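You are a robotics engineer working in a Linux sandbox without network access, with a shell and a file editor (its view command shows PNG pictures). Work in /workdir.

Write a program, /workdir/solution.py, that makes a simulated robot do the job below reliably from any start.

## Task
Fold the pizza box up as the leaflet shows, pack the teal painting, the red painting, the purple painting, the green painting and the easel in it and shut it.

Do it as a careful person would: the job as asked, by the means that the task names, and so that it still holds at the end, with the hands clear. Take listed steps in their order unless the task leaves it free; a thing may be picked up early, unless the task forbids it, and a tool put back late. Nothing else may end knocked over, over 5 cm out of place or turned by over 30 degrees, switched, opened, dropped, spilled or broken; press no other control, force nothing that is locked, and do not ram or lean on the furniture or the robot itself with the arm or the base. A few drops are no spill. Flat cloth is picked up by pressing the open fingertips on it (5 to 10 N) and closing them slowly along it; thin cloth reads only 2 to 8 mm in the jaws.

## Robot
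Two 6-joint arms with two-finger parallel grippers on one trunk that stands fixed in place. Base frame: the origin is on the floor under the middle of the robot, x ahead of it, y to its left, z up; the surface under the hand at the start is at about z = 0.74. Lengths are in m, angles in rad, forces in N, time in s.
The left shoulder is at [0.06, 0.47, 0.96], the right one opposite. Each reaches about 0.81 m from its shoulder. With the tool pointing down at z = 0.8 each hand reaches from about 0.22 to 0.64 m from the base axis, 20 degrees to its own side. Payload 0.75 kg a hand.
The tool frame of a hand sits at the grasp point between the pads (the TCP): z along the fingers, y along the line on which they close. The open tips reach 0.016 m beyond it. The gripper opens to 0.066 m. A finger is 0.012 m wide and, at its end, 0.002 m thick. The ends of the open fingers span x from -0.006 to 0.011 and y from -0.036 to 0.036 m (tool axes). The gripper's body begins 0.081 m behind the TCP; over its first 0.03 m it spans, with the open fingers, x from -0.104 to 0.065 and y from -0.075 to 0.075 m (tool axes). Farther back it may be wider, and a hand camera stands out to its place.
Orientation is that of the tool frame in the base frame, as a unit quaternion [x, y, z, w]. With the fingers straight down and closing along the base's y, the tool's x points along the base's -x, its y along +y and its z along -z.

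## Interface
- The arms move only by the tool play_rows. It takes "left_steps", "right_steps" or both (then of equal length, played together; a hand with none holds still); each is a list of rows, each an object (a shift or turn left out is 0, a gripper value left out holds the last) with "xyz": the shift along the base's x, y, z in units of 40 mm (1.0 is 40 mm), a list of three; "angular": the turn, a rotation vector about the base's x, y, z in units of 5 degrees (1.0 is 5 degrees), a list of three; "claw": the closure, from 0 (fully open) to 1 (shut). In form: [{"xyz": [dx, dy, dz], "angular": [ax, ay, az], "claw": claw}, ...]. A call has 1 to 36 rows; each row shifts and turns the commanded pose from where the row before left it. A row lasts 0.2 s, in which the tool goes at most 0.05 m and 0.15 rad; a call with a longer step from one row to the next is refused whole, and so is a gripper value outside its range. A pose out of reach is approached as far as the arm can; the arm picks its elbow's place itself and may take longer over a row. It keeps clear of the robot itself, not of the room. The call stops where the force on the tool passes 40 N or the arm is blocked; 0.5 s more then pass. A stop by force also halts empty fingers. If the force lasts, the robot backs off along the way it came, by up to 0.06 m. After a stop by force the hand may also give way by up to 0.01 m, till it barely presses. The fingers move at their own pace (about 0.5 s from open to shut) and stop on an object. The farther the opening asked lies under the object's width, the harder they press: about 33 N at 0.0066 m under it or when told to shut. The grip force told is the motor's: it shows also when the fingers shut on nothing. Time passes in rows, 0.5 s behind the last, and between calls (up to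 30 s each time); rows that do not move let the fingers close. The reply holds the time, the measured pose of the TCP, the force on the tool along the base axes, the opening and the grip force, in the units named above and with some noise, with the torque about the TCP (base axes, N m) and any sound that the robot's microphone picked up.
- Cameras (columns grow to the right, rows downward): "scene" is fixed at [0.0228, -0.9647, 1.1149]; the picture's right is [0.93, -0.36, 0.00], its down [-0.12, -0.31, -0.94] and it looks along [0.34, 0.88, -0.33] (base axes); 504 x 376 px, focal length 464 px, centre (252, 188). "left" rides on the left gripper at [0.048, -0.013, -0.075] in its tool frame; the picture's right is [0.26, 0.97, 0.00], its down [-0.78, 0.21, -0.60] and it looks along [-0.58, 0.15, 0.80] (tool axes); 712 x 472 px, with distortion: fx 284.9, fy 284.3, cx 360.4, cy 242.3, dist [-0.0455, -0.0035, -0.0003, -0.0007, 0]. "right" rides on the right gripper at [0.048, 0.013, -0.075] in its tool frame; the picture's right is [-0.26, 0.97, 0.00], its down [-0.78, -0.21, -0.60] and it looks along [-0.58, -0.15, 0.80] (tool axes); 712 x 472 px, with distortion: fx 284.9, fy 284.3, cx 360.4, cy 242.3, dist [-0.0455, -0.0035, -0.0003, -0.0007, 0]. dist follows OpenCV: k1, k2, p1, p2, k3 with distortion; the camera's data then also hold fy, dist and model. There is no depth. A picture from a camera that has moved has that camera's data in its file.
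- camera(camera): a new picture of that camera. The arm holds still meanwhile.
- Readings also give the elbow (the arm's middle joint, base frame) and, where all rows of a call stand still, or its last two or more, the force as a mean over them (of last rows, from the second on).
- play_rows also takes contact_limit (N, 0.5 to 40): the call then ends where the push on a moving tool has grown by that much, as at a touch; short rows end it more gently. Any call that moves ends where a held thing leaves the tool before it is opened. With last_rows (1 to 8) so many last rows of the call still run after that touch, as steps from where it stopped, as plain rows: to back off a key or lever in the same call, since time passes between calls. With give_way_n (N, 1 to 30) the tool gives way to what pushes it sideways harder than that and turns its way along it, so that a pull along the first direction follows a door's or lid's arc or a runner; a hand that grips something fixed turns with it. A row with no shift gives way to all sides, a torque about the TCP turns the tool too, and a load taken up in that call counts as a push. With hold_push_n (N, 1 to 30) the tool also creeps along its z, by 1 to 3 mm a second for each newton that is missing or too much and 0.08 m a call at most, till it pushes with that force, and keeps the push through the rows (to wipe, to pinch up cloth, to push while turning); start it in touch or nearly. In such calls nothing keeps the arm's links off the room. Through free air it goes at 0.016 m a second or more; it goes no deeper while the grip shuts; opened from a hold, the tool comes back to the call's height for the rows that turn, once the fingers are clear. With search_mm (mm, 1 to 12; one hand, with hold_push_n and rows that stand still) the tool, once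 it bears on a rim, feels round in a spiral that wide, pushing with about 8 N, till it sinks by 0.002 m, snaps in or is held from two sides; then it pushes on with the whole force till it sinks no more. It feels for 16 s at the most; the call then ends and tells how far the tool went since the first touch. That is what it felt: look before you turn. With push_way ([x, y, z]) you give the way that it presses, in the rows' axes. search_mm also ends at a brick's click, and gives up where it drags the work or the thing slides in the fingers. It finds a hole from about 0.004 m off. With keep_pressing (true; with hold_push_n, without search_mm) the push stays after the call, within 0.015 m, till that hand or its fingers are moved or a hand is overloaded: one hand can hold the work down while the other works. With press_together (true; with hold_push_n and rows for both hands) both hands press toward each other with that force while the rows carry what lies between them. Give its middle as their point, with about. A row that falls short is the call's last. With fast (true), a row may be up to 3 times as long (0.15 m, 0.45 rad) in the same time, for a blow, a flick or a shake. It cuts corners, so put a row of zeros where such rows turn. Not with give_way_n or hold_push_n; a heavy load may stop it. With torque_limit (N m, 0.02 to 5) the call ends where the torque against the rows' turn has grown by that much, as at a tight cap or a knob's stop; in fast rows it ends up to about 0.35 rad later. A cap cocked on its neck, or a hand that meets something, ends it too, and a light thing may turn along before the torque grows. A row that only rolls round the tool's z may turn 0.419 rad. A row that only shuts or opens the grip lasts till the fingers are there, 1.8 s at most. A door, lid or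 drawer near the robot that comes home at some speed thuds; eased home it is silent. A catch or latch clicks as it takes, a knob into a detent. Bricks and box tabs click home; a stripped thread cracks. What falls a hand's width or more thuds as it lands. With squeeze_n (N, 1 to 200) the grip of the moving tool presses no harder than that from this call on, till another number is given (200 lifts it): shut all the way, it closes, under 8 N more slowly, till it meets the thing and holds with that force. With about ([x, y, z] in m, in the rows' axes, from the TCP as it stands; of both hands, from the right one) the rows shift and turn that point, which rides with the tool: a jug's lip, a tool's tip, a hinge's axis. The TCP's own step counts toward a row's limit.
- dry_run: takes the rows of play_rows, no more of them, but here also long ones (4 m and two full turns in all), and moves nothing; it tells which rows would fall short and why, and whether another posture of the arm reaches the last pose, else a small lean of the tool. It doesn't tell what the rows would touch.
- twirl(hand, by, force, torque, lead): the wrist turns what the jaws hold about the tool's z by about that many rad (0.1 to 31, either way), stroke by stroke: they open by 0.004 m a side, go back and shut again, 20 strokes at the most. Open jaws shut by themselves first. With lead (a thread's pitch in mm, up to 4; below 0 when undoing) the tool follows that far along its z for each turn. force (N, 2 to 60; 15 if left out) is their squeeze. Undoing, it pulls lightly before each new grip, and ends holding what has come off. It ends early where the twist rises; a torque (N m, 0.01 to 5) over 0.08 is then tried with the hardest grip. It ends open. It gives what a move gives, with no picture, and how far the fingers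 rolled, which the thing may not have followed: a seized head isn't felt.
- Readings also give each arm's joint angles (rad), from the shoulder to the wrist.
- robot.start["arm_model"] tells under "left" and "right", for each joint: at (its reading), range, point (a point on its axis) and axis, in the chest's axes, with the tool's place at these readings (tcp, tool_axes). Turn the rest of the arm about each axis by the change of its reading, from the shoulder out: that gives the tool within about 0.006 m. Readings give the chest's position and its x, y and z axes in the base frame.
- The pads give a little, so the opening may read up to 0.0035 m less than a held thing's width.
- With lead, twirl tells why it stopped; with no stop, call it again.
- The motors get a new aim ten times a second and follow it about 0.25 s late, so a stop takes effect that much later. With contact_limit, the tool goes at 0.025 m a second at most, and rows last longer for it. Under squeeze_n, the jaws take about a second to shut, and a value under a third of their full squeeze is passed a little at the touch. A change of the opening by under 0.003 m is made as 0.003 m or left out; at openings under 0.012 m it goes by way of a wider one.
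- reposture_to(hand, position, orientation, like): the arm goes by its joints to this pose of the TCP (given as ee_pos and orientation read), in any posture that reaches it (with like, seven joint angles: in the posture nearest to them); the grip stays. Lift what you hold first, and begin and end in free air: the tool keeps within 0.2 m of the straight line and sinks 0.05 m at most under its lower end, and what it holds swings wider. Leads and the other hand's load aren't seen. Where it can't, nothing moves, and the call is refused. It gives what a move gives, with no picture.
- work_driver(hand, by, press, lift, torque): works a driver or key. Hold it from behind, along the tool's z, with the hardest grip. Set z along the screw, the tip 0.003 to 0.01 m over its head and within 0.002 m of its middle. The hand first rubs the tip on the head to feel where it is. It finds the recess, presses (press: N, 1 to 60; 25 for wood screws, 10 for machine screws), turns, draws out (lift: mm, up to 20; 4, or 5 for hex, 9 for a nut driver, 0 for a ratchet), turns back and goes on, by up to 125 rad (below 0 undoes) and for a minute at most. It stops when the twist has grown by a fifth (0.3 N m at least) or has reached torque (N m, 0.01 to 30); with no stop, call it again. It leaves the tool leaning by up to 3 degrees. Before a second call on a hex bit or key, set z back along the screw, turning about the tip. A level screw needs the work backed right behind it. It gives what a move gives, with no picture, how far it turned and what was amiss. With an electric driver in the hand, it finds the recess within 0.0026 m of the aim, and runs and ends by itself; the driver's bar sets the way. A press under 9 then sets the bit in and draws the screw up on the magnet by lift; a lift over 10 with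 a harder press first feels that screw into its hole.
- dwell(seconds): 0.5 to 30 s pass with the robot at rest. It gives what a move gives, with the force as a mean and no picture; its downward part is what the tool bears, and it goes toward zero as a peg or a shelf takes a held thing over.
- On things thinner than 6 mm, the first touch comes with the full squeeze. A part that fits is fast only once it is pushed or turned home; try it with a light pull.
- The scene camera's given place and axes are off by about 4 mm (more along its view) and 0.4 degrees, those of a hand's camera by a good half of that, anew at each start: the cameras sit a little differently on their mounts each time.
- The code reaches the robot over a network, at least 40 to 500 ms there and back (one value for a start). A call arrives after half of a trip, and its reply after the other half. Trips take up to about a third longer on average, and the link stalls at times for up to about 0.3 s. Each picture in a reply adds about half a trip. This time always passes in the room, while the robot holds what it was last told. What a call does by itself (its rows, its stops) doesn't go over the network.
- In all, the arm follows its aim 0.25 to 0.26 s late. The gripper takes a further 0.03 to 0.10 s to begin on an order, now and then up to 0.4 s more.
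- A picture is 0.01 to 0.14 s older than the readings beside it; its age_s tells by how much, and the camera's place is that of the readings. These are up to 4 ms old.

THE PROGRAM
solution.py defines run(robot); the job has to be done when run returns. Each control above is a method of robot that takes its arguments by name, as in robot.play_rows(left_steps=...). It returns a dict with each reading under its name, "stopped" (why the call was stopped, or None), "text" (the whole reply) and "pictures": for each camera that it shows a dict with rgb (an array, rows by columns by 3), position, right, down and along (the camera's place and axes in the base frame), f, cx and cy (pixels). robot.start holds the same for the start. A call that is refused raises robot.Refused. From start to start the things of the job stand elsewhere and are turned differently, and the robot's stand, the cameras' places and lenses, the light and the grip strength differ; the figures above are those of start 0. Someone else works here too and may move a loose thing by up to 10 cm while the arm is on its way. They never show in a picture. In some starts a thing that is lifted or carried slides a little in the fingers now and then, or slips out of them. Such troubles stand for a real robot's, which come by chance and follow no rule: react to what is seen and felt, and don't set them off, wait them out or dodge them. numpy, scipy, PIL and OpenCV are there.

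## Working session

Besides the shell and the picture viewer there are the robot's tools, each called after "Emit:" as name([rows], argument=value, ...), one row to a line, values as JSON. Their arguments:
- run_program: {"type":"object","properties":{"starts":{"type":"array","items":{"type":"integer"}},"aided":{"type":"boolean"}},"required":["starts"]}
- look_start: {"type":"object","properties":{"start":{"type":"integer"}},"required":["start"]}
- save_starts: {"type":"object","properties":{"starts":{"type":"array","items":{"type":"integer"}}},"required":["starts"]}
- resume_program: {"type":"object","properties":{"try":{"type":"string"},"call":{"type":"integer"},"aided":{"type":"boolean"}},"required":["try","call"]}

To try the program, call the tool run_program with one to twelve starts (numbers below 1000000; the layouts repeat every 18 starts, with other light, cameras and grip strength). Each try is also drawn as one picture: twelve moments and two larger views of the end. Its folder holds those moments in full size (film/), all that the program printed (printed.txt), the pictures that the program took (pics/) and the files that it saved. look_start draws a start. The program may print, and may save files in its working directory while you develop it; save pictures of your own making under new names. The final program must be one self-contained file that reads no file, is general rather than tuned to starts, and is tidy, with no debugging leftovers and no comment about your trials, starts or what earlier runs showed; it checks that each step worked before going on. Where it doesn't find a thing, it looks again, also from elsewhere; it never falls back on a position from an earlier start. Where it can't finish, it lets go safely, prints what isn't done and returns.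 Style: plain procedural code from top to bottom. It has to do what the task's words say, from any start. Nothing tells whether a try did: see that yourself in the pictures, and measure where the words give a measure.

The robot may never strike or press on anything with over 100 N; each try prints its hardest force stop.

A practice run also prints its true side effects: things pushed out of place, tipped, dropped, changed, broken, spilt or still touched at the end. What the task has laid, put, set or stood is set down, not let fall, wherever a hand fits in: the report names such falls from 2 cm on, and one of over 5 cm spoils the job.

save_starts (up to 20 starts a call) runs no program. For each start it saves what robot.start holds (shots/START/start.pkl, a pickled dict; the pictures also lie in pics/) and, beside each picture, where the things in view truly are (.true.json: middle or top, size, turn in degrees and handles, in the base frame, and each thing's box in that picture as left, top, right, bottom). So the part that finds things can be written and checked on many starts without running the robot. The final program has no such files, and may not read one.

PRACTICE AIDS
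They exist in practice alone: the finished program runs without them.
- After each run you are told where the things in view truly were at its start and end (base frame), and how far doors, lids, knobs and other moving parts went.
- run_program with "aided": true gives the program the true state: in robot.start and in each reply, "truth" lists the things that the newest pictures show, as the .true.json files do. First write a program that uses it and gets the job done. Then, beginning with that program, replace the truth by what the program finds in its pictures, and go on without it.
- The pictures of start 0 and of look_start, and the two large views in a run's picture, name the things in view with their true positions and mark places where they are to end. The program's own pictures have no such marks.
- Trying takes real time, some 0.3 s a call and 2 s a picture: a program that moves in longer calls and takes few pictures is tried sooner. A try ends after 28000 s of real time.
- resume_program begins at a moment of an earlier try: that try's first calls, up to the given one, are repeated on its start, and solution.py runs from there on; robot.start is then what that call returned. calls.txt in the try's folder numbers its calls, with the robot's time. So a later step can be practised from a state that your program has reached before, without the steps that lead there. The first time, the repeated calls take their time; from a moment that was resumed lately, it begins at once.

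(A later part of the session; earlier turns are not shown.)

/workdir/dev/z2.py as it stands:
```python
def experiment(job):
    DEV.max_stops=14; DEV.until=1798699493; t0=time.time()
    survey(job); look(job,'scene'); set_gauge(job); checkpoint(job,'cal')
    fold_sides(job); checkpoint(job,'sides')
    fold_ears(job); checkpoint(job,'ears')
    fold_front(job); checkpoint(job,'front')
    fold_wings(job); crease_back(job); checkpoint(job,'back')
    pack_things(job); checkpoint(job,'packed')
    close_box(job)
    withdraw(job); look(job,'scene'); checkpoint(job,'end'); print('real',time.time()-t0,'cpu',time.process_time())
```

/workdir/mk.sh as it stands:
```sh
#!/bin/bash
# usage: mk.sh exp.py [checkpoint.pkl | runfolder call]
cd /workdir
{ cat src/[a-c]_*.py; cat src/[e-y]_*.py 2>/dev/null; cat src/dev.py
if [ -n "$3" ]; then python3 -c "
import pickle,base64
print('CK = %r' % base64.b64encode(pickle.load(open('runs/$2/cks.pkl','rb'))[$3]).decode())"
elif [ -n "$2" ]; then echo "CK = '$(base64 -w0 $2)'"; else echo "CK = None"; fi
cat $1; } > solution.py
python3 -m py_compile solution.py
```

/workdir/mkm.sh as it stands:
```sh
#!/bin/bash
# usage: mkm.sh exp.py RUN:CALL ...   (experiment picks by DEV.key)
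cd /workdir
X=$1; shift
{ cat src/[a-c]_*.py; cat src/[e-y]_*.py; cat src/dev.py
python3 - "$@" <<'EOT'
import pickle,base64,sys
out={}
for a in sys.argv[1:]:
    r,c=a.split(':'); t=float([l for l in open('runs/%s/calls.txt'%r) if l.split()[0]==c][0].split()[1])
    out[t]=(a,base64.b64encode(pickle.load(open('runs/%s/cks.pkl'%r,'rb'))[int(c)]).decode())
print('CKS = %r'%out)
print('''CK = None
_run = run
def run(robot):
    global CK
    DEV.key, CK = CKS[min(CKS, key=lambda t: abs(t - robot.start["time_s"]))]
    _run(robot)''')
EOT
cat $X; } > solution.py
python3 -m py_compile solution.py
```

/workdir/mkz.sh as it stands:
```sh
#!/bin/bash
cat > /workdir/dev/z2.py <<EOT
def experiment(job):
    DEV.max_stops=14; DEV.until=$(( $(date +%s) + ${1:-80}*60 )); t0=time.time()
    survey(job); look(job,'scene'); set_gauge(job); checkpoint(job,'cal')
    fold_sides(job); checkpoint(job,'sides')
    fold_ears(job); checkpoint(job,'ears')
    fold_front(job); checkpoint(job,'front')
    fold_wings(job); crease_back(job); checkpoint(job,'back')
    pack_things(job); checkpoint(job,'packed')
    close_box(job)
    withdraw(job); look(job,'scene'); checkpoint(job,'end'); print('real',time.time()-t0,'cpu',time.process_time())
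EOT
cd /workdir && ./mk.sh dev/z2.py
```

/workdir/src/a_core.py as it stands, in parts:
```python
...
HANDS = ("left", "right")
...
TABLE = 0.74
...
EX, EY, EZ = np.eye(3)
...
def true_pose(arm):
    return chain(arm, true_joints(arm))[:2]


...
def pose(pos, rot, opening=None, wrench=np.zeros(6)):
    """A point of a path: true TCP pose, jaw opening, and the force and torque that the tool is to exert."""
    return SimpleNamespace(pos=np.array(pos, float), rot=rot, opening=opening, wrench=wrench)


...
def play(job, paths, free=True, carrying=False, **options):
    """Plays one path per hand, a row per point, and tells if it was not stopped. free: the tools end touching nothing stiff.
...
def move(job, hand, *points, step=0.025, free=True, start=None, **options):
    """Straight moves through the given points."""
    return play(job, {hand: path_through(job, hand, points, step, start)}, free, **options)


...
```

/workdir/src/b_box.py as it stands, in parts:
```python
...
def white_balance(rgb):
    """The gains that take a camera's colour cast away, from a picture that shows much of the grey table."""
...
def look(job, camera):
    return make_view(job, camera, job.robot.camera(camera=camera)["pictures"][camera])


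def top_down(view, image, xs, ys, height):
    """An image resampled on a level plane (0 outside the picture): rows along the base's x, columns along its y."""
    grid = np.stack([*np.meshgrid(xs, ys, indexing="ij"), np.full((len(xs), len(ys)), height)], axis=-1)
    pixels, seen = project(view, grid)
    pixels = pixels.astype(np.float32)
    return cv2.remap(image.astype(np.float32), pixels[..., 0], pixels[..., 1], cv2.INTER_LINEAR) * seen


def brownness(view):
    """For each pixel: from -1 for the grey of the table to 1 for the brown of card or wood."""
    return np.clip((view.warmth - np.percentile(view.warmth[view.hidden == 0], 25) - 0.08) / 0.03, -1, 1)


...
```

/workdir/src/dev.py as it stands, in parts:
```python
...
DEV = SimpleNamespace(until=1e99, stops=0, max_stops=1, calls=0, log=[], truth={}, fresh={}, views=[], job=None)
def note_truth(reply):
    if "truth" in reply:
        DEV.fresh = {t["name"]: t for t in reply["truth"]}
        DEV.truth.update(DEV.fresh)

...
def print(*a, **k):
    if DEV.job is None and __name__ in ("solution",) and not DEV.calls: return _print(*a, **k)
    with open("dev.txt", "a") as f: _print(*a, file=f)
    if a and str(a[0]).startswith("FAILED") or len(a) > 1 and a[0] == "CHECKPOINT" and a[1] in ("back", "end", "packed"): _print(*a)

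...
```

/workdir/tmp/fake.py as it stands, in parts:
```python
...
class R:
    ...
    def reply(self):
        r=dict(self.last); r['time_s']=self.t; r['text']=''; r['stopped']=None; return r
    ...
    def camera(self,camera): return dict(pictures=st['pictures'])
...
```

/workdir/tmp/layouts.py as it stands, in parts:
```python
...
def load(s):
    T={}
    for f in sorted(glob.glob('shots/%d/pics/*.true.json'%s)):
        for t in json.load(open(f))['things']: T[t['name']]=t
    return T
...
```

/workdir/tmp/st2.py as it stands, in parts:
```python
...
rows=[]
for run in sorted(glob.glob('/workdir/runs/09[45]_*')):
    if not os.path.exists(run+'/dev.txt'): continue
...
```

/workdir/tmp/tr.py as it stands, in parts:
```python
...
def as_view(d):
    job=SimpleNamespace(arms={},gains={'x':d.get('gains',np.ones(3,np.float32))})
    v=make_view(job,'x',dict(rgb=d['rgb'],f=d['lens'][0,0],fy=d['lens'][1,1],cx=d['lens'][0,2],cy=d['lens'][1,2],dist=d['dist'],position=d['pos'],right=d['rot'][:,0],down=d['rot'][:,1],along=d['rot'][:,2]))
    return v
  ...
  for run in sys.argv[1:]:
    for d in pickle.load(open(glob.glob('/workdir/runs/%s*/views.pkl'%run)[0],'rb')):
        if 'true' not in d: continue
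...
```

```bash
cd /workdir && cat runs/096_start33/dev.txt; ls runs/096_start33/pics | tail -5; cat > dev/x38.py <<'EOF'
def where(tag):
    t=DEV.fresh.get("red painting"); a=DEV.job.arms["left"]
    print(DEV.calls,tag,"t %.1f"%DEV.job.reply["time_s"],"op %.1f"%(a.opening*1e3),a.force,t and (np.array(t["centre"])*1e3,t["yaw"],t["tilt"]), true_pose(a)[0]*1e3)
def see(tag):
    note_truth(DEV.job.robot.camera(camera="left")); where(tag)
def experiment(job):
    DEV.max_stops=8
    see("start")
    pos, rot = true_pose(job.arms["left"])
    play(job, {"left": [pose(pos, rot, 0.0585)] * 4}, free=False); see("opened")
    look(job,"left"); look(job,"scene"); where("look")
EOF
./mkm.sh dev/x38.py 095_start33:692
```

```text
692 start op 49.5 [-0.7  2.7  2.8] (array([302.,  10., 752.]), -162.0, 1)
  TXT 693 heard: thud
693 opened op 58.5 [ 1.7 -3.2 -5.6] (array([199.,   8.,  25.]), -20.0, 91)
695 look op 58.5 [ 1.7 -3.2 -5.6] (array([199.,   8.,  25.]), -20.0, 91)
759_left.json
759_left.png
760_scene.json
760_scene.png
```

Emit:
resume_program(try="095_start33", call=692, aided=true)

```text
start 33: the program ran to its end; ended at 1715 s after 5 calls; force stops 0; side effects: mini red was dropped, not set down; red painting was let fall 67 cm into its place; picture: runs/097_start33/film.png
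truly, at the start (base frame, m): pizza box middle [0.469, -0.201, 0.741], turned 164.0 degrees; teal painting middle [0.504, 0.084, 0.757], turned 8.0 degrees; pizza box inside top [0.469, -0.202, 0.743], turned 164.0 degrees; red painting middle [0.593, 0.097, 0.757], turned 9.0 degrees; purple painting middle [0.49, 0.179, 0.757], turned 7.0 degrees; green painting middle [0.58, 0.191, 0.757], turned 10.0 degrees; easel middle [0.521, 0.279, 0.758], turned 8.0 degrees; pizza box right side middle [0.353, -0.167, 0.741], turned to 0.0 degrees (shut 90.0, open 0.0); pizza box right front ear middle [0.386, -0.054, 0.741], turned to -0.0 degrees (shut 90.0, open 0.0); pizza box right back ear middle [0.322, -0.278, 0.741], turned to 0.0 degrees (shut 90.0, open 0.0); mini painting board middle [0.535, 0.185, 0.744], turned 8.0 degrees; pizza box front wall middle [0.501, -0.089, 0.741], turned to -0.0 degrees (shut 90.0, open 0.0); pizza box wall top middle [0.508, -0.063, 0.741], turned to -0.0 degrees (shut 90.0, open 0.0); pizza box inner wall middle [0.516, -0.037, 0.741], turned to 0.0 degrees (shut 90.0, open 0.0); pizza box back wall middle [0.437, -0.312, 0.741], turned to -0.0 degrees (shut 90.0, open 0.0); pizza box right lid wing middle [0.299, -0.391, 0.741], turned to 0.0 degrees (shut 90.0, open 0.0)
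truly, at the end (base frame, m): pizza box middle [0.349, -0.179, 0.741], turned -179.0 degrees; teal painting middle [0.407, -0.212, 0.751], turned -88.0 degrees; pizza box inside top [0.349, -0.181, 0.743], turned -179.0 degrees; red painting middle [0.202, 0.012, 0.054], turned -24.0 degrees; purple painting middle [0.49, 0.179, 0.757], turned 7.0 degrees; green painting middle [0.58, 0.191, 0.757], turned 10.0 degrees; easel middle [0.521, 0.279, 0.758], turned 8.0 degrees; pizza box front wall middle [0.346, -0.087, 0.766], turned to 89.4 degrees (shut 90.0, open 0.0); pizza box wall top middle [0.346, -0.091, 0.789], turned to 93.7 degrees (shut 90.0, open 0.0); pizza box inner wall middle [0.347, -0.094, 0.765], turned to 85.5 degrees (shut 90.0, open 0.0); pizza box lid flap middle [0.355, -0.442, 0.901], turned to 48.7 degrees (shut 90.0, open 0.0); pizza box left front ear middle [0.414, -0.089, 0.766], turned to 89.6 degrees (shut 90.0, open 0.0); pizza box right side middle [0.252, -0.181, 0.766], turned to 89.6 degrees (shut 90.0, open 0.0); pizza box right lid wing middle [0.262, -0.369, 0.841], turned to 94.2 degrees (shut 90.0, open 0.0); pizza box lid middle [0.353, -0.376, 0.825], turned to 6.4 degrees (shut 90.0, open 0.0); pizza box left lid wing middle [0.443, -0.364, 0.841], turned to 95.5 degrees (shut 90.0, open 0.0)
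truly, parts that move: pizza box right side turns from 90 (shut) to 0 (open) degrees: 0 at the start, 0 to 89.6 on the way, 89.6 at the end; pizza box right front ear turns from 90 (shut) to 0 (open) degrees: -0 at the start, -0 to -0 on the way, -0 at the end; pizza box right back ear turns from 90 (shut) to 0 (open) degrees: 0 at the start, 0 to 0 on the way, 0 at the end; pizza box front wall turns from 90 (shut) to 0 (open) degrees: -0 at the start, -0 to 89.4 on the way, 89.4 at the end; pizza box wall top turns from 90 (shut) to 0 (open) degrees: -0 at the start, -0 to 93.7 on the way, 93.7 at the end; pizza box inner wall turns from 90 (shut) to 0 (open) degrees: 0 at the start, 0 to 85.5 on the way, 85.5 at the end; pizza box back wall turns from 90 (shut) to 0 (open) degrees: -0 at the start, -0 to -0 on the way, -0 at the end; pizza box right lid wing turns from 90 (shut) to 0 (open) degrees: 0 at the start, 0 to 94.2 on the way, 94.2 at the end
```

```bash
cd /workdir; cat runs/097_start33/dev.txt; ls runs/097_start33/pics
```

```text
693 start t 1713.0 op 49.5 [-0.7  2.7  2.8] (array([302.,  10., 752.]), -162.0, 1) [306.1   2.6 761. ]
  TXT 694 heard: thud, thud
695 opened t 1714.5 op 58.5 [ 1.9 -2.6 -5.9] (array([202.,  12.,  54.]), -24.0, 180) [305.3   4.1 761.1]
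697 look t 1714.5 op 58.5 [ 1.9 -2.6 -5.9] (array([202.,  12.,  54.]), -24.0, 180) [305.3   4.1 761.1]
759_left.json
759_left.png
761_left.json
761_left.png
762_left.json
762_left.png
763_scene.json
763_scene.png
```

```bash
cd /workdir && cat > dev/x38.py <<'EOF'
def where(tag):
    t=DEV.fresh.get("red painting"); a=DEV.job.arms["left"]
    print(DEV.calls,tag,"t %.1f"%DEV.job.reply["time_s"],"op %.1f"%(a.opening*1e3),a.force,t and (np.array(t["centre"])*1e3,t["yaw"],t["tilt"]), true_pose(a)[0]*1e3)
def see(tag):
    note_truth(DEV.job.robot.camera(camera="left")); where(tag)
def experiment(job):
    DEV.max_stops=8
    see("start")
    pos, rot = true_pose(job.arms["left"])
    move(job,"left",pose(pos-0.002*EZ,rot,0.0,np.r_[0,0,-5.0,0,0,0]),step=0.003,free=False,carrying=True); see("pressed")
    pos, rot = true_pose(job.arms["left"])
    play(job, {"left": [pose(pos, rot, 0.0585)] * 4}, free=False, squeeze_n=200); see("opened")
    look(job,"left"); look(job,"scene"); where("look")
EOF
./mkm.sh dev/x38.py 095_start33:692
```

```text
(no output)
```

Emit:
resume_program(try="095_start33", call=692, aided=true)

```text
start 33: the program ran to its end; ended at 1716 s after 7 calls; force stops 0; side effects: mini red is still touched; picture: runs/098_start33/film.png
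truly, at the start (base frame, m): pizza box middle [0.469, -0.201, 0.741], turned 164.0 degrees; teal painting middle [0.504, 0.084, 0.757], turned 8.0 degrees; pizza box inside top [0.469, -0.202, 0.743], turned 164.0 degrees; red painting middle [0.593, 0.097, 0.757], turned 9.0 degrees; purple painting middle [0.49, 0.179, 0.757], turned 7.0 degrees; green painting middle [0.58, 0.191, 0.757], turned 10.0 degrees; easel middle [0.521, 0.279, 0.758], turned 8.0 degrees; pizza box right side middle [0.353, -0.167, 0.741], turned to 0.0 degrees (shut 90.0, open 0.0); pizza box right front ear middle [0.386, -0.054, 0.741], turned to -0.0 degrees (shut 90.0, open 0.0); pizza box right back ear middle [0.322, -0.278, 0.741], turned to 0.0 degrees (shut 90.0, open 0.0); mini painting board middle [0.535, 0.185, 0.744], turned 8.0 degrees; pizza box front wall middle [0.501, -0.089, 0.741], turned to -0.0 degrees (shut 90.0, open 0.0); pizza box wall top middle [0.508, -0.063, 0.741], turned to -0.0 degrees (shut 90.0, open 0.0); pizza box inner wall middle [0.516, -0.037, 0.741], turned to 0.0 degrees (shut 90.0, open 0.0); pizza box back wall middle [0.437, -0.312, 0.741], turned to -0.0 degrees (shut 90.0, open 0.0); pizza box right lid wing middle [0.299, -0.391, 0.741], turned to 0.0 degrees (shut 90.0, open 0.0)
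truly, at the end (base frame, m): pizza box middle [0.349, -0.179, 0.741], turned -179.0 degrees; teal painting middle [0.407, -0.212, 0.751], turned -88.0 degrees; pizza box inside top [0.349, -0.181, 0.743], turned -179.0 degrees; red painting middle [0.297, 0.012, 0.748], turned -159.0 degrees; purple painting middle [0.49, 0.179, 0.757], turned 7.0 degrees; green painting middle [0.58, 0.191, 0.757], turned 10.0 degrees; easel middle [0.521, 0.279, 0.758], turned 8.0 degrees; pizza box front wall middle [0.346, -0.087, 0.766], turned to 89.4 degrees (shut 90.0, open 0.0); pizza box wall top middle [0.346, -0.091, 0.789], turned to 93.7 degrees (shut 90.0, open 0.0); pizza box inner wall middle [0.347, -0.094, 0.765], turned to 85.5 degrees (shut 90.0, open 0.0); pizza box lid flap middle [0.355, -0.442, 0.901], turned to 48.7 degrees (shut 90.0, open 0.0); pizza box left front ear middle [0.414, -0.089, 0.766], turned to 89.6 degrees (shut 90.0, open 0.0); pizza box right side middle [0.252, -0.181, 0.766], turned to 89.6 degrees (shut 90.0, open 0.0); pizza box right lid wing middle [0.262, -0.369, 0.841], turned to 94.2 degrees (shut 90.0, open 0.0); pizza box lid middle [0.353, -0.376, 0.825], turned to 6.4 degrees (shut 90.0, open 0.0); pizza box left lid wing middle [0.443, -0.364, 0.841], turned to 95.5 degrees (shut 90.0, open 0.0)
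truly, parts that move: pizza box right side turns from 90 (shut) to 0 (open) degrees: 0 at the start, 0 to 89.6 on the way, 89.6 at the end; pizza box right front ear turns from 90 (shut) to 0 (open) degrees: -0 at the start, -0 to -0 on the way, -0 at the end; pizza box right back ear turns from 90 (shut) to 0 (open) degrees: 0 at the start, 0 to 0 on the way, 0 at the end; pizza box front wall turns from 90 (shut) to 0 (open) degrees: -0 at the start, -0 to 89.4 on the way, 89.4 at the end; pizza box wall top turns from 90 (shut) to 0 (open) degrees: -0 at the start, -0 to 93.7 on the way, 93.7 at the end; pizza box inner wall turns from 90 (shut) to 0 (open) degrees: 0 at the start, 0 to 85.5 on the way, 85.5 at the end; pizza box back wall turns from 90 (shut) to 0 (open) degrees: -0 at the start, -0 to -0 on the way, -0 at the end; pizza box right lid wing turns from 90 (shut) to 0 (open) degrees: 0 at the start, 0 to 94.2 on the way, 94.2 at the end
```

```bash
cd /workdir; cat runs/098_start33/dev.txt; python3 -c "
import cv2,glob,numpy as np
f=sorted(glob.glob('runs/097_start33/pics/*left.png'))[:2]+sorted(glob.glob('runs/098_start33/pics/*left.png'))[1:3]
t=[cv2.resize(cv2.imread(x),(534,354)) for x in f]
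cv2.imwrite('tmp/a.png',np.vstack([np.hstack(t[:2]),np.hstack(t[2:])]))"
```

```text
693 start t 1713.0 op 49.5 [-0.7  2.7  2.8] (array([302.,  10., 752.]), -162.0, 1) [306.1   2.6 761. ]
695 pressed t 1714.1 op 49.5 [ 0.8 -0.6  2.7] (array([301.,  11., 750.]), -162.0, 1) [305.5   3.3 758.9]
697 opened t 1715.6 op 58.5 [-1.1  1.2  2.4] (array([297.,  12., 748.]), -159.0, 22) [305.    3.8 758.6]
699 look t 1715.6 op 58.5 [-1.1  1.2  2.4] (array([297.,  12., 748.]), -159.0, 22) [305.    3.8 758.6]
```

View /workdir/tmp/a.png

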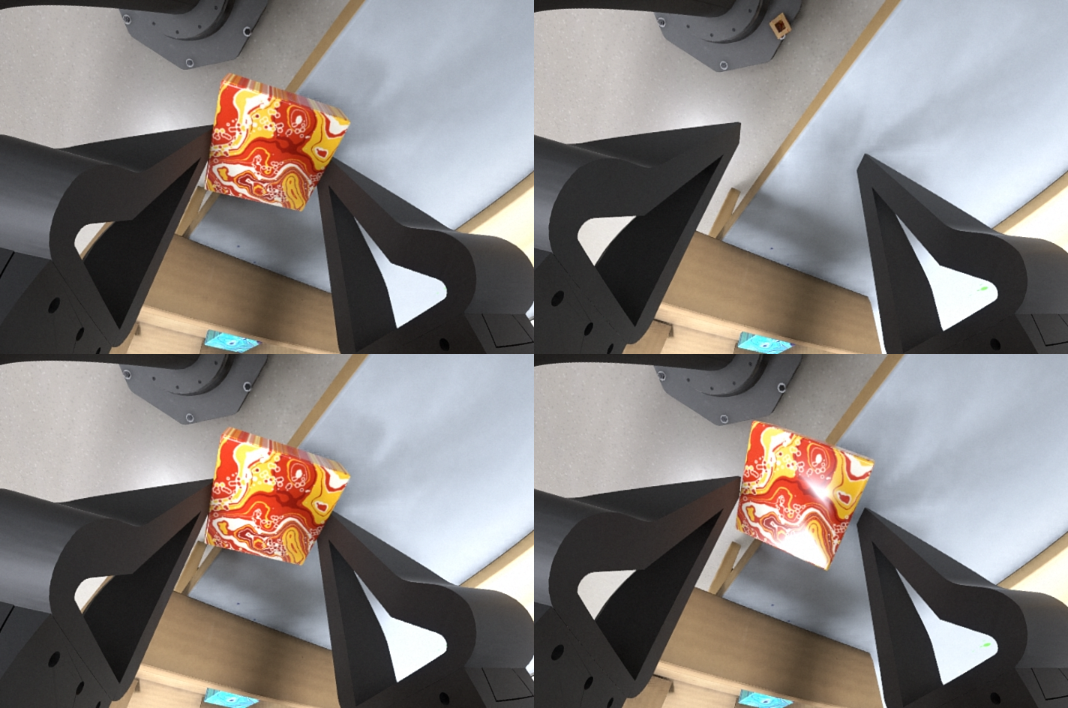

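```bash
cd /workdir && ./mkz.sh && cd tmp && cat > te.py <<'EOF'
from tr import *
import os
tiles=[]
runs=[r for r in sorted(glob.glob('/workdir/runs/09[45]_*')) if os.path.exists(r+'/views.pkl')]
xs,ys=np.arange(0.1,0.75,0.002),np.arange(-0.6,0.5,0.002)
for run in runs:
    V=pickle.load(open(run+'/views.pkl','rb'))
    g={c:white_balance(next(d for d in V if d['camera']==c)['rgb']) for c in HANDS if any(d['camera']==c for d in V)}
    vs=[d for d in V if d['camera'] in HANDS and not any(d['folds'].values())][3:20]
    if len(vs)<10: continue
    st=[]
    for d in vs:
        v=as_view({**d,'gains':g[d['camera']]}); ok=top_down(v,(v.hidden==0)*1.0,xs,ys,TABLE)>0.99
        im=np.stack([top_down(v,v.smooth[...,c],xs,ys,TABLE) for c in (2,1,0)],-1); im[~ok]=np.nan; st.append(im)
    im=np.nan_to_num(np.nanmedian(st,0)).clip(0,255).astype(np.uint8)[::-1,::-1].copy()
    for x in (0.2,0.25,0.3,0.35):
        r=int(len(xs)-1-(x-0.1)/0.002); cv2.line(im,(0,r),(25,r),(0,0,255),1); cv2.line(im,(290,r),(305,r),(0,0,255),1); cv2.putText(im,str(x),(26,r+4),0,0.4,(0,0,255),1)
    cv2.putText(im,run[-7:],(5,20),0,0.7,(0,255,255),2); tiles.append(cv2.resize(im,(440,260),interpolation=cv2.INTER_AREA))
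while len(tiles)%4: tiles.append(tiles[0]*0)
cv2.imwrite('a.png',np.vstack([np.hstack(tiles[i:i+4]) for i in range(0,len(tiles),4)]))
EOF
python3 -W ignore te.py
```

```text
(no output)
```

View /workdir/tmp/a.png

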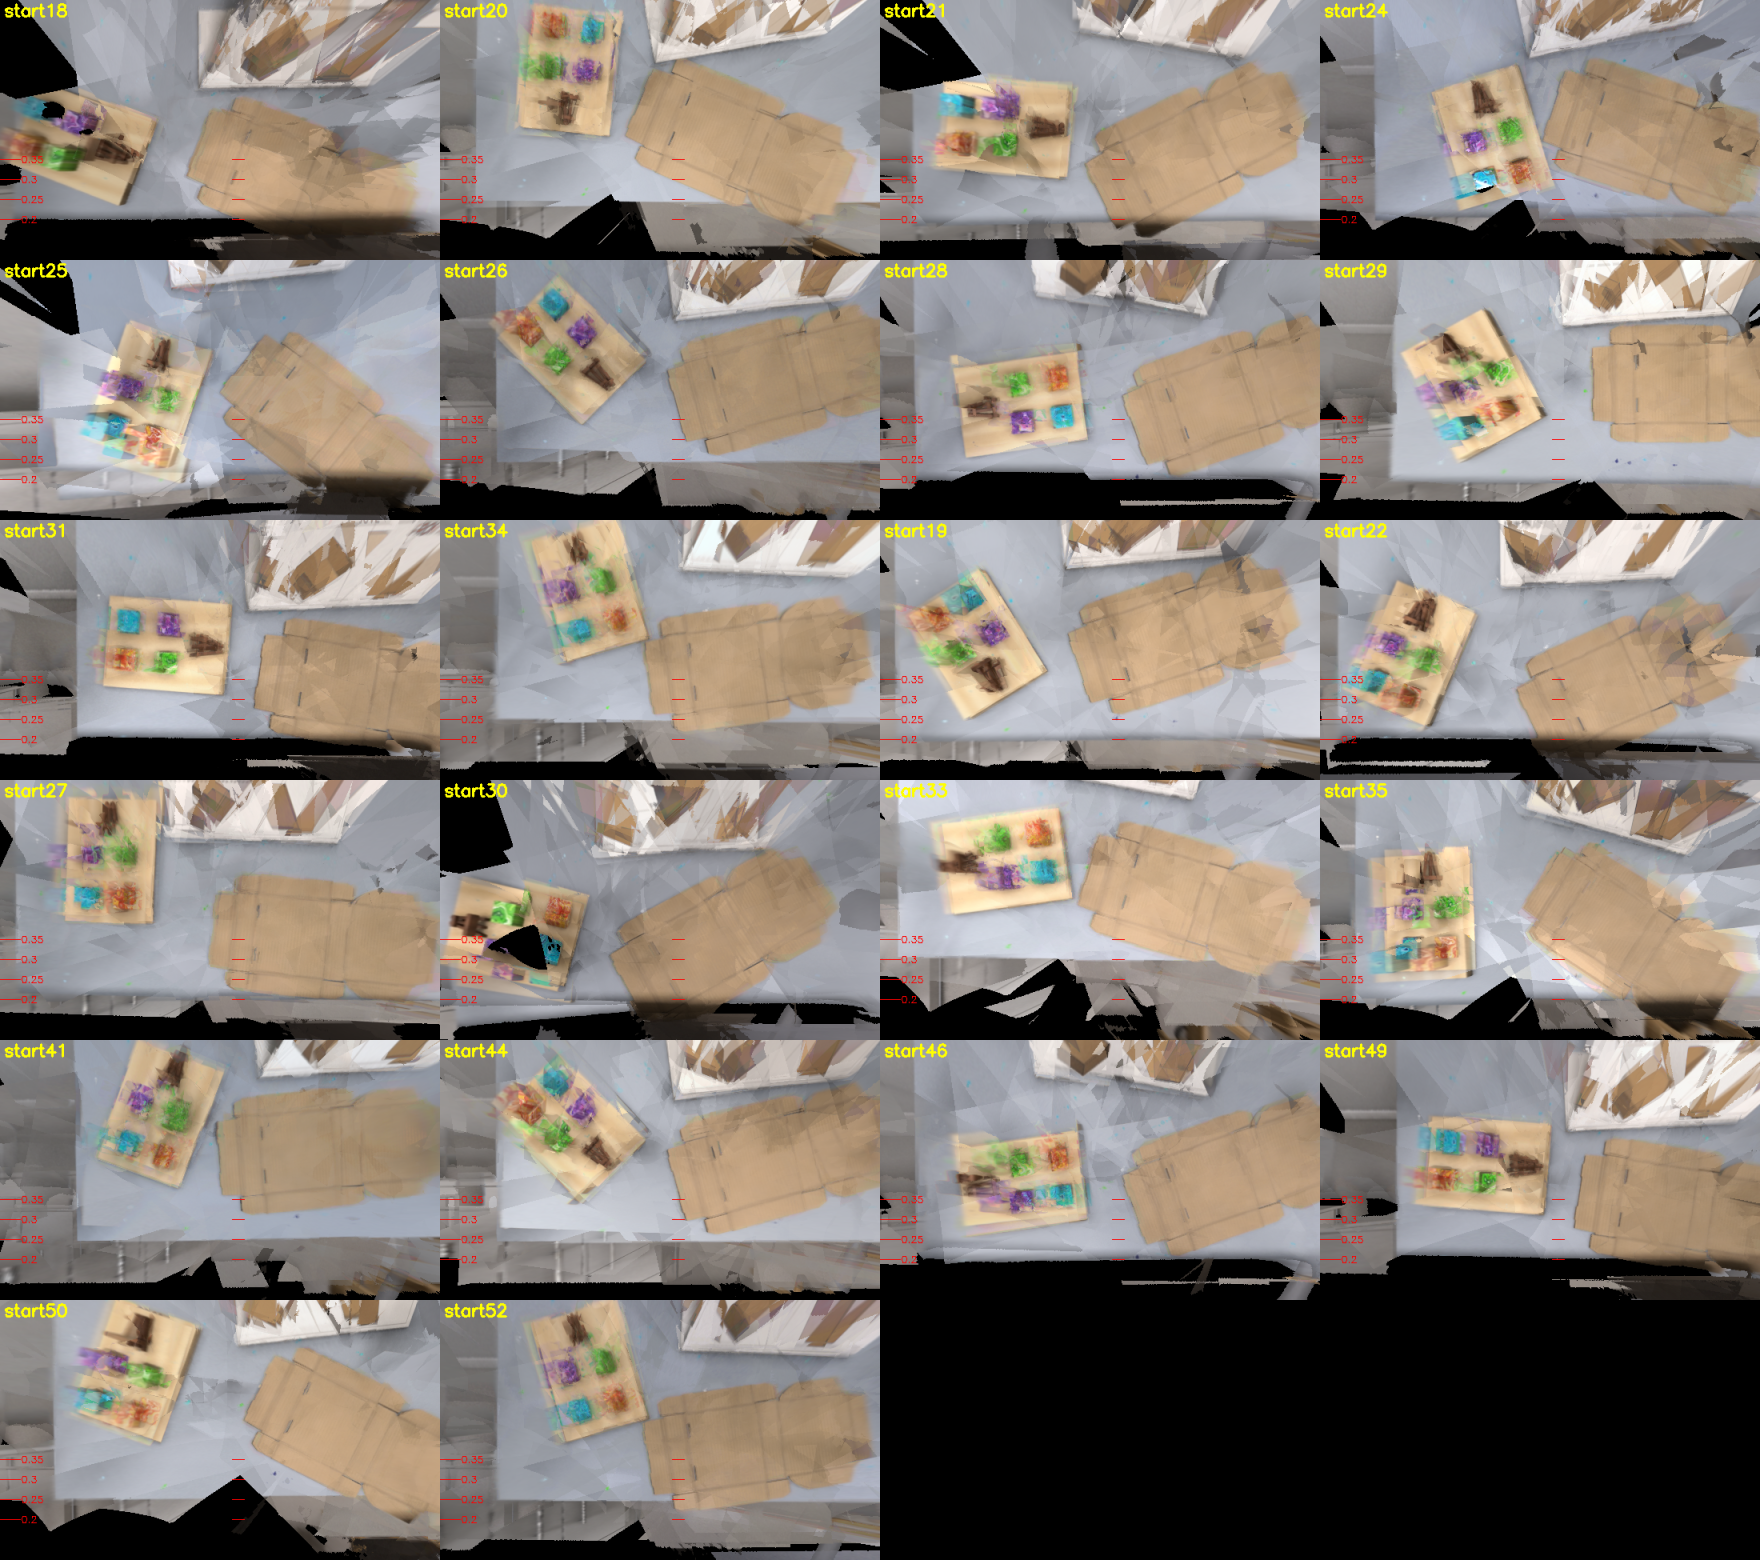

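```bash
cd /workdir/tmp && cat > te2.py <<'EOF'
from tr import *
import os
import matplotlib; matplotlib.use('Agg')
runs=[r for r in sorted(glob.glob('/workdir/runs/09[45]_*')) if os.path.exists(r+'/views.pkl')]
def table_edge(views):
    xs, ys = np.arange(0.15, 0.42, 0.003), np.arange(-0.45, 0.35, 0.004)
    steps = []
    for view in views:
        plain = cv2.morphologyEx((brownness(view) > 0).astype(np.uint8), cv2.MORPH_OPEN, np.ones((15, 15))) + view.hidden == 0
        plain = cv2.erode(top_down(view, plain, xs, ys, TABLE), np.ones((7, 3))) > 0.99
        light = np.log(top_down(view, view.light, xs, ys, TABLE) + 10)
        steps.append(np.where(plain, np.roll(light, -2, axis=0) - np.roll(light, 2, axis=0), np.nan))
    steps = np.hstack(steps)
    score = (np.abs(steps) > 0.08).sum(axis=1) / (np.isfinite(steps).sum(axis=1) + 100)
    return xs, score
for run in runs:
    V=pickle.load(open(run+'/views.pkl','rb'))
    g={c:white_balance(next(d for d in V if d['camera']==c)['rgb']) for c in HANDS if any(d['camera']==c for d in V)}
    vs=[d for d in V if d['camera'] in HANDS and not any(d['folds'].values())][3:17]
    if len(vs)<10: continue
    xs,s=table_edge([as_view({**d,'gains':g[d['camera']]}) for d in vs]); k=s[3:-3].argmax()+3
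    print(run[-7:],'%.3f %.2f'%(xs[k],s[k]),'rest %.2f'%s[3:-3][xs[3:-3]>xs[k]+0.02].max(),''.join(str(min(int(x*10),9)) for x in s))
EOF
sed -i '/matplotlib/d' te2.py; python3 -W ignore te2.py
```

```text
start18 0.219 0.55 rest 0.08 420000000000000000003445522000000000000000000000000000000000000000000000000000000000000077
start20 0.243 0.44 rest 0.21 660000000000000000000000012234444410000000000000000000000000000000000000000000000011210155
start21 0.207 0.74 rest 0.19 760000010001247655777651000000000000000000001111111111000000000000000000000000000000000044
start24 0.216 0.71 rest 0.22 331000000000000014543677663222100000000000000000000000000000000000000000001111111111111245
start25 0.228 0.46 rest 0.11 770122232322222222221233344422210000000000000000000000000000000000000000000000000000001166
start26 0.246 0.72 rest 0.16 552100000000000001111101111114577520000111110000000000000000000000000000011111111110000066
start28 0.219 0.77 rest 0.22 000000000000000000004667764222210000000000011111111111111111100000001111111222211111111166
start29 0.198 0.65 rest 0.12 550000000002312666553000000000000000000000000000000000000000000110000000000000000000111177
start31 0.219 0.65 rest 0.18 300000000000000000000366663200000000000000000000001111111111110000011100000111111110000067
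start34 0.243 0.71 rest 0.11 770000011100001111111111111115576621000000000000000000000000000000000000000001100000000177
start19 0.213 0.83 rest 0.13 770111000000012443588886200000000000000000000000000000000000000000000000111111000000100066
start22 0.219 0.72 rest 0.15 220000000000000022334677765300000000000001111111111100001100000011000000000000000000000067
start27 0.216 0.59 rest 0.11 660000000001111432233555444210000000000000000000000000000000000000000000000000000001000066
start30 0.207 0.63 rest 0.07 221122222211111235566554200000000000000000000000000000000000000000000000000000000000000066
start33 0.300 0.71 rest 0.06 550000011111100000000011111111111122222111111123567642100000000000000000000000000000000077
start35 0.207 0.56 rest 0.05 330000000001113443553333200000000000000000000000000000000000000000000000000000000000000066
start41 0.255 0.69 rest 0.10 550000000000000000011110000111123566531000000000000000000000000000000000000000000000000077
start44 0.249 0.73 rest 0.16 552100000000000001111111111112567741000111100000000000000000000000000011111111111111110077
start46 0.219 0.76 rest 0.27 000000000000000000002577764112221100000000001111111111111111101000001111011111121111110156
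start49 0.222 0.64 rest 0.20 200000000000000000000456664200000000000000000000000101000000000000000000000001111100000066
start50 0.255 0.66 rest 0.05 333210000000000000000000000000012336422000000000000000000000000000000000000000000000000077
start52 0.246 0.79 rest 0.11 770000000000000011111111111112577750000000000000000000000000000000000000000000000000111167
```

```bash
cd /workdir/tmp && cat > st4.py <<'EOF'
import pickle,sys,numpy as np
rows=[]
for run,name,out,slip in pickle.load(open('pry.pkl','rb')):
    k=next((i for i,o in enumerate(out) if o[7]>6 and o[4]>3),None)
    if k is None or k<3 or out[k][1]>2: continue
    stage=int(slip[0].split()[2]) if slip else 99
    rows.append((out[k-1][1],out[k-1][6],out[k-1][3],run[-2:],name,stage,out[k][2],out[k+1][2] if len(out)>k+1 else 0,out[k][1]))
for r in sorted(rows): print('%.1f z%.1f s%.1f %s %-9s %s t%.1f t%.1f'%(r[0],r[1],r[2],r[3],r[4],'SLIP%d'%r[5] if r[5]<30 else '-',r[6],r[7]),end=' | ' if sorted(rows).index(r)%3<2 else '\n')
EOF
python3 st4.py; cat fake.py
```

```text
-3.2 z0.5 s1.2 21 near wing - t4.2 t12.9 | -3.1 z-0.3 s2.1 33 near wing - t4.5 t14.7 | -3.1 z0.7 s0.9 49 near wing SLIP14 t4.1 t12.7
-3.1 z0.9 s1.9 25 near side - t3.6 t11.1 | -3.1 z1.1 s0.5 25 near wing - t4.2 t13.0 | -3.1 z-0.2 s1.8 24 near wing - t4.6 t13.0
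-3.0 z-2.5 s4.4 41 flap      - t4.9 t14.9 | -3.0 z-0.5 s2.7 29 far side  - t3.9 t11.9 | -3.0 z-2.2 s3.9 44 flap      - t4.9 t14.5
-3.0 z-1.2 s2.8 29 far wing  - t4.5 t13.7 | -3.0 z-1.1 s2.8 52 flap      - t4.8 t13.8 | -3.0 z1.3 s1.3 20 near side - t4.5 t12.1
-3.0 z1.3 s0.7 20 near side SLIP14 t3.8 t11.2 | -3.0 z-0.6 s2.5 24 near side - t3.5 t11.0 | -3.0 z1.3 s0.4 35 near wing - t4.5 t13.0
-3.0 z-1.3 s4.0 30 far wing  - t5.6 t15.4 | -3.0 z0.0 s1.6 18 near wing - t4.3 t12.7 | -2.9 z-0.8 s2.5 50 near side - t3.9 t11.3
-2.9 z-1.9 s3.6 27 flap      - t4.6 t14.0 | -2.9 z-1.9 s3.4 30 far side  - t3.7 t11.9 | -2.9 z-2.3 s3.8 22 far wing  - t4.0 t13.3
-2.9 z-2.1 s4.0 44 far wing  - t5.3 t15.1 | -2.9 z-0.2 s2.0 19 flap      - t4.8 t13.6 | -2.9 z-1.6 s3.2 27 far side  - t3.7 t11.7
-2.9 z-1.1 s3.9 44 far side  - t4.5 t12.5 | -2.9 z1.1 s0.9 20 near side SLIP14 t3.5 t11.6 | -2.9 z-0.1 s3.5 19 near wing - t7.3 t15.8
-2.9 z-1.9 s3.5 22 far side  - t4.0 t11.9 | -2.9 z1.4 s0.5 20 near side SLIP14 t3.4 t11.3 | -2.9 z-1.1 s2.7 30 far wing  SLIP14 t4.4 t13.8
-2.9 z-1.8 s4.3 41 far side  - t3.9 t12.1 | -2.9 z0.7 s1.9 35 far side  - t4.9 t12.1 | -2.8 z0.0 s1.3 33 near side - t3.4 t10.8
-2.8 z-1.1 s2.5 34 far wing  - t4.1 t13.6 | -2.8 z-0.6 s2.1 24 flap      - t4.1 t13.5 | -2.8 z0.1 s1.5 21 far side  - t2.9 t11.0
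-2.8 z-1.5 s3.1 29 flap      - t4.8 t14.1 | -2.8 z-1.9 s3.6 27 far wing  - t5.0 t14.1 | -2.8 z-1.3 s2.7 34 flap      - t4.4 t14.2
-2.8 z2.1 s-0.6 20 far wing  SLIP14 t3.9 t13.0 | -2.8 z-1.3 s2.8 52 far wing  - t4.7 t13.8 | -2.8 z2.3 s-0.2 20 flap      - t4.9 t13.9
-2.8 z-0.4 s1.8 33 flap      - t4.7 t14.2 | -2.8 z0.9 s0.6 25 flap      - t4.9 t14.4 | -2.8 z1.8 s-0.3 20 near wing - t4.6 t14.1
-2.8 z-0.6 s2.1 24 far wing  - t4.2 t14.0 | -2.8 z-0.1 s1.4 46 near wing - t4.1 t13.6 | -2.8 z0.1 s1.3 49 far side  SLIP22 t4.0 t11.7
-2.8 z1.1 s0.3 50 flap      - t4.1 t13.1 | -2.8 z-0.9 s2.4 34 far side  - t3.7 t11.7 | -2.8 z-0.6 s2.1 44 near wing - t4.2 t12.6
-2.8 z-2.2 s4.0 41 far wing  - t5.3 t14.4 | -2.8 z0.5 s0.7 21 near side - t3.8 t11.2 | -2.8 z0.6 s1.8 49 near wing - t5.6 t14.2
-2.8 z-0.2 s1.8 33 far side  - t3.4 t11.3 | -2.8 z0.6 s1.3 49 near side - t3.2 t11.0 | -2.8 z-2.2 s3.6 22 flap      - t4.8 t14.6
-2.8 z0.2 s1.4 21 far wing  SLIP22 t4.6 t13.8 | -2.8 z-0.5 s1.8 18 far side  - t3.3 t11.0 | -2.8 z-1.1 s2.3 30 near side SLIP22 t3.5 t10.7
-2.8 z-0.1 s1.6 18 far wing  - t4.4 t14.1 | -2.8 z0.6 s0.7 46 far wing  - t4.0 t13.3 | -2.8 z-0.9 s2.1 30 near side SLIP14 t3.2 t10.7
-2.8 z1.1 s0.3 35 far wing  - t4.1 t13.5 | -2.8 z-0.6 s3.4 18 near side - t3.5 t11.1 | -2.8 z0.4 s1.8 35 near side - t3.9 t10.6
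-2.7 z0.5 s0.8 18 flap      - t4.1 t13.0 | -2.7 z-0.4 s1.8 30 near wing SLIP14 t4.3 t12.4 | -2.7 z-0.4 s1.7 52 near side - t3.8 t11.1
-2.7 z0.0 s1.4 19 near wing SLIP14 t4.7 t13.9 | -2.7 z-0.8 s2.1 29 near wing SLIP14 t4.4 t12.8 | -2.7 z-0.6 s2.0 33 far wing  - t4.2 t13.9
-2.7 z-0.3 s1.7 49 flap      - t4.2 t14.0 | -2.7 z-0.3 s1.6 19 near side - t3.9 t11.5 | -2.7 z-0.7 s2.2 52 far side  - t3.3 t11.4
-2.7 z-0.6 s1.7 34 near side - t3.5 t10.9 | -2.7 z0.0 s1.2 46 near side - t3.4 t11.4 | -2.7 z-0.5 s1.7 29 near side - t3.5 t10.8
-2.7 z0.2 s1.4 46 flap      - t5.2 t15.0 | -2.7 z0.2 s1.1 21 far wing  SLIP14 t4.7 t13.3 | -2.7 z0.5 s0.8 21 flap      - t4.2 t13.0
-2.7 z0.9 s0.3 50 far side  - t3.3 t11.0 | -2.7 z-0.6 s1.8 34 near wing - t4.8 t13.4 | -2.7 z-1.1 s2.4 22 near wing - t3.7 t12.6
-2.7 z-0.7 s1.8 30 near wing SLIP14 t4.5 t12.9 | -2.7 z-0.8 s2.0 30 near wing SLIP14 t4.5 t12.9 | -2.7 z0.1 s1.2 49 far wing  - t4.0 t13.0
-2.7 z1.9 s-0.7 35 flap      - t3.7 t12.9 | -2.7 z-0.2 s1.4 50 near wing - t3.7 t13.0 | -2.7 z0.0 s2.1 19 far side  - t3.4 t11.3
-2.7 z1.4 s-0.3 25 far side  - t3.4 t11.0 | -2.6 z1.5 s-0.3 20 far side  SLIP22 t3.0 t10.4 | -2.6 z-0.1 s1.4 24 far side  - t3.5 t11.7
-2.6 z-0.0 s1.5 19 far wing  - t4.3 t13.7 | -2.6 z-1.1 s2.2 22 near side - t3.3 t10.8 | -2.6 z-0.6 s1.7 41 near side - t2.9 t10.3
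-2.6 z-0.5 s1.6 52 near wing - t4.7 t13.2 | -2.6 z0.5 s0.8 50 far wing  - t4.3 t14.2 | -2.6 z0.8 s0.4 35 far wing  SLIP14 t4.5 t14.3
-2.6 z0.8 s0.2 35 far side  SLIP14 t3.5 t10.7 | -2.5 z-1.6 s2.7 27 near wing - t4.4 t12.8 | -2.5 z-0.8 s1.8 30 near wing SLIP14 t4.8 t13.2
-2.5 z-1.4 s2.5 30 near wing SLIP14 t4.2 t13.1 | -2.5 z-0.9 s2.0 30 near wing SLIP14 t4.1 t12.7 | -2.5 z-1.0 s2.2 29 near wing - t4.4 t13.3
-2.5 z-0.2 s1.2 44 near side - t3.1 t10.1 | -2.4 z2.0 s-0.4 46 far side  - t3.7 t11.1 | -2.4 z1.1 s-0.1 25 far wing  - t3.6 t13.0
-2.4 z-0.9 s1.9 29 near wing SLIP14 t4.1 t12.7 | import sys,pickle,json
sys.path.insert(0,'/workdir')
import solution as S
from solution import *
s=int(sys.argv[1])
st=pickle.load(open('/workdir/shots/%d/start.pkl'%s,'rb')); T={}
for cam in ('scene','right','left'):
    d=json.load(open('/workdir/shots/%d/pics/000_%s.true.json'%(s,cam))); T.update({t['name']:t for t in (d if isinstance(d,list) else d['things'])})
st.pop('truth',None)
class R:
    start=st; Refused=ValueError; t=0; n=0
    def reply(self):
        r=dict(self.last); r['time_s']=self.t; r['text']=''; r['stopped']=None; return r
    def play_rows(self,left_steps=None,right_steps=None,**k):
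        self.t+=0.7+0.2*len(left_steps or right_steps); self.n+=1
        for h,rows in (('left',left_steps),('right',right_steps)):
            if rows:
                assert all(np.linalg.norm(r['xyz'])<=1.25 and np.linalg.norm(r['angular'])*5<8.6 for r in rows)
                a=job.arms[h]; q=a.q
                tq=solve_joints(a,a.aim.pos,a.aim.rot,posture_for(a,a.aim.pos,a.aim.rot))[0]; q=tq-joint_error(a.flaw,weight_torques(a,tq))
                p,r=chain(a,q)[:2]; self.last[h+'_ee_pos']=p; self.last[h+'_orientation']=Rotation.from_matrix(r).as_quat(); self.last[h+'_joint angles']=np.insert(q,2,0)
                o=(1-rows[-1]['claw'])*JAW
                self.last[h+'_opening']=0.049 if o<0.01 and self.last[h+'_opening']>0.04 and packing else o
        return self.reply()
    def camera(self,camera): return dict(pictures=st['pictures'])
    def dwell(self,seconds): self.t+=seconds; return self.reply()
robot=R(); robot.last=dict(st); job=make_job(robot); b=T['mini painting board']; packing=True
S.print=print=S._print
job.board=np.r_[b['centre'][:2],np.radians(b['yaw']+90)]; job.place=packing_place(job)
job.folds.update(dict.fromkeys(CREASES,90.)); job.folds.update(back=33.,lid=10.,flap=45.)
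first={n:SimpleNamespace(foot=np.r_[T[n]['centre'][:2],0.749],yaw=np.radians(T[n]['yaw'])) for n in THINGS}
S.find_thing=lambda job,view,name,near,reach: SimpleNamespace(foot=job.things.get(name,first[name]).foot.copy(),yaw=job.things.get(name,first[name]).yaw,score=0.9)
S.locate=lambda job,hover,*a: swing(job,'right',hover)
S.tell_thing=lambda *a:None
pack_things(job); print(robot.t,robot.n); packing=False
S.say2=S.tell=lambda *a:None
def ov(job,guesses,free): job.folds.update(guesses[0])
S.overview=ov
close_box(job); withdraw(job); print(robot.t,robot.n)
```

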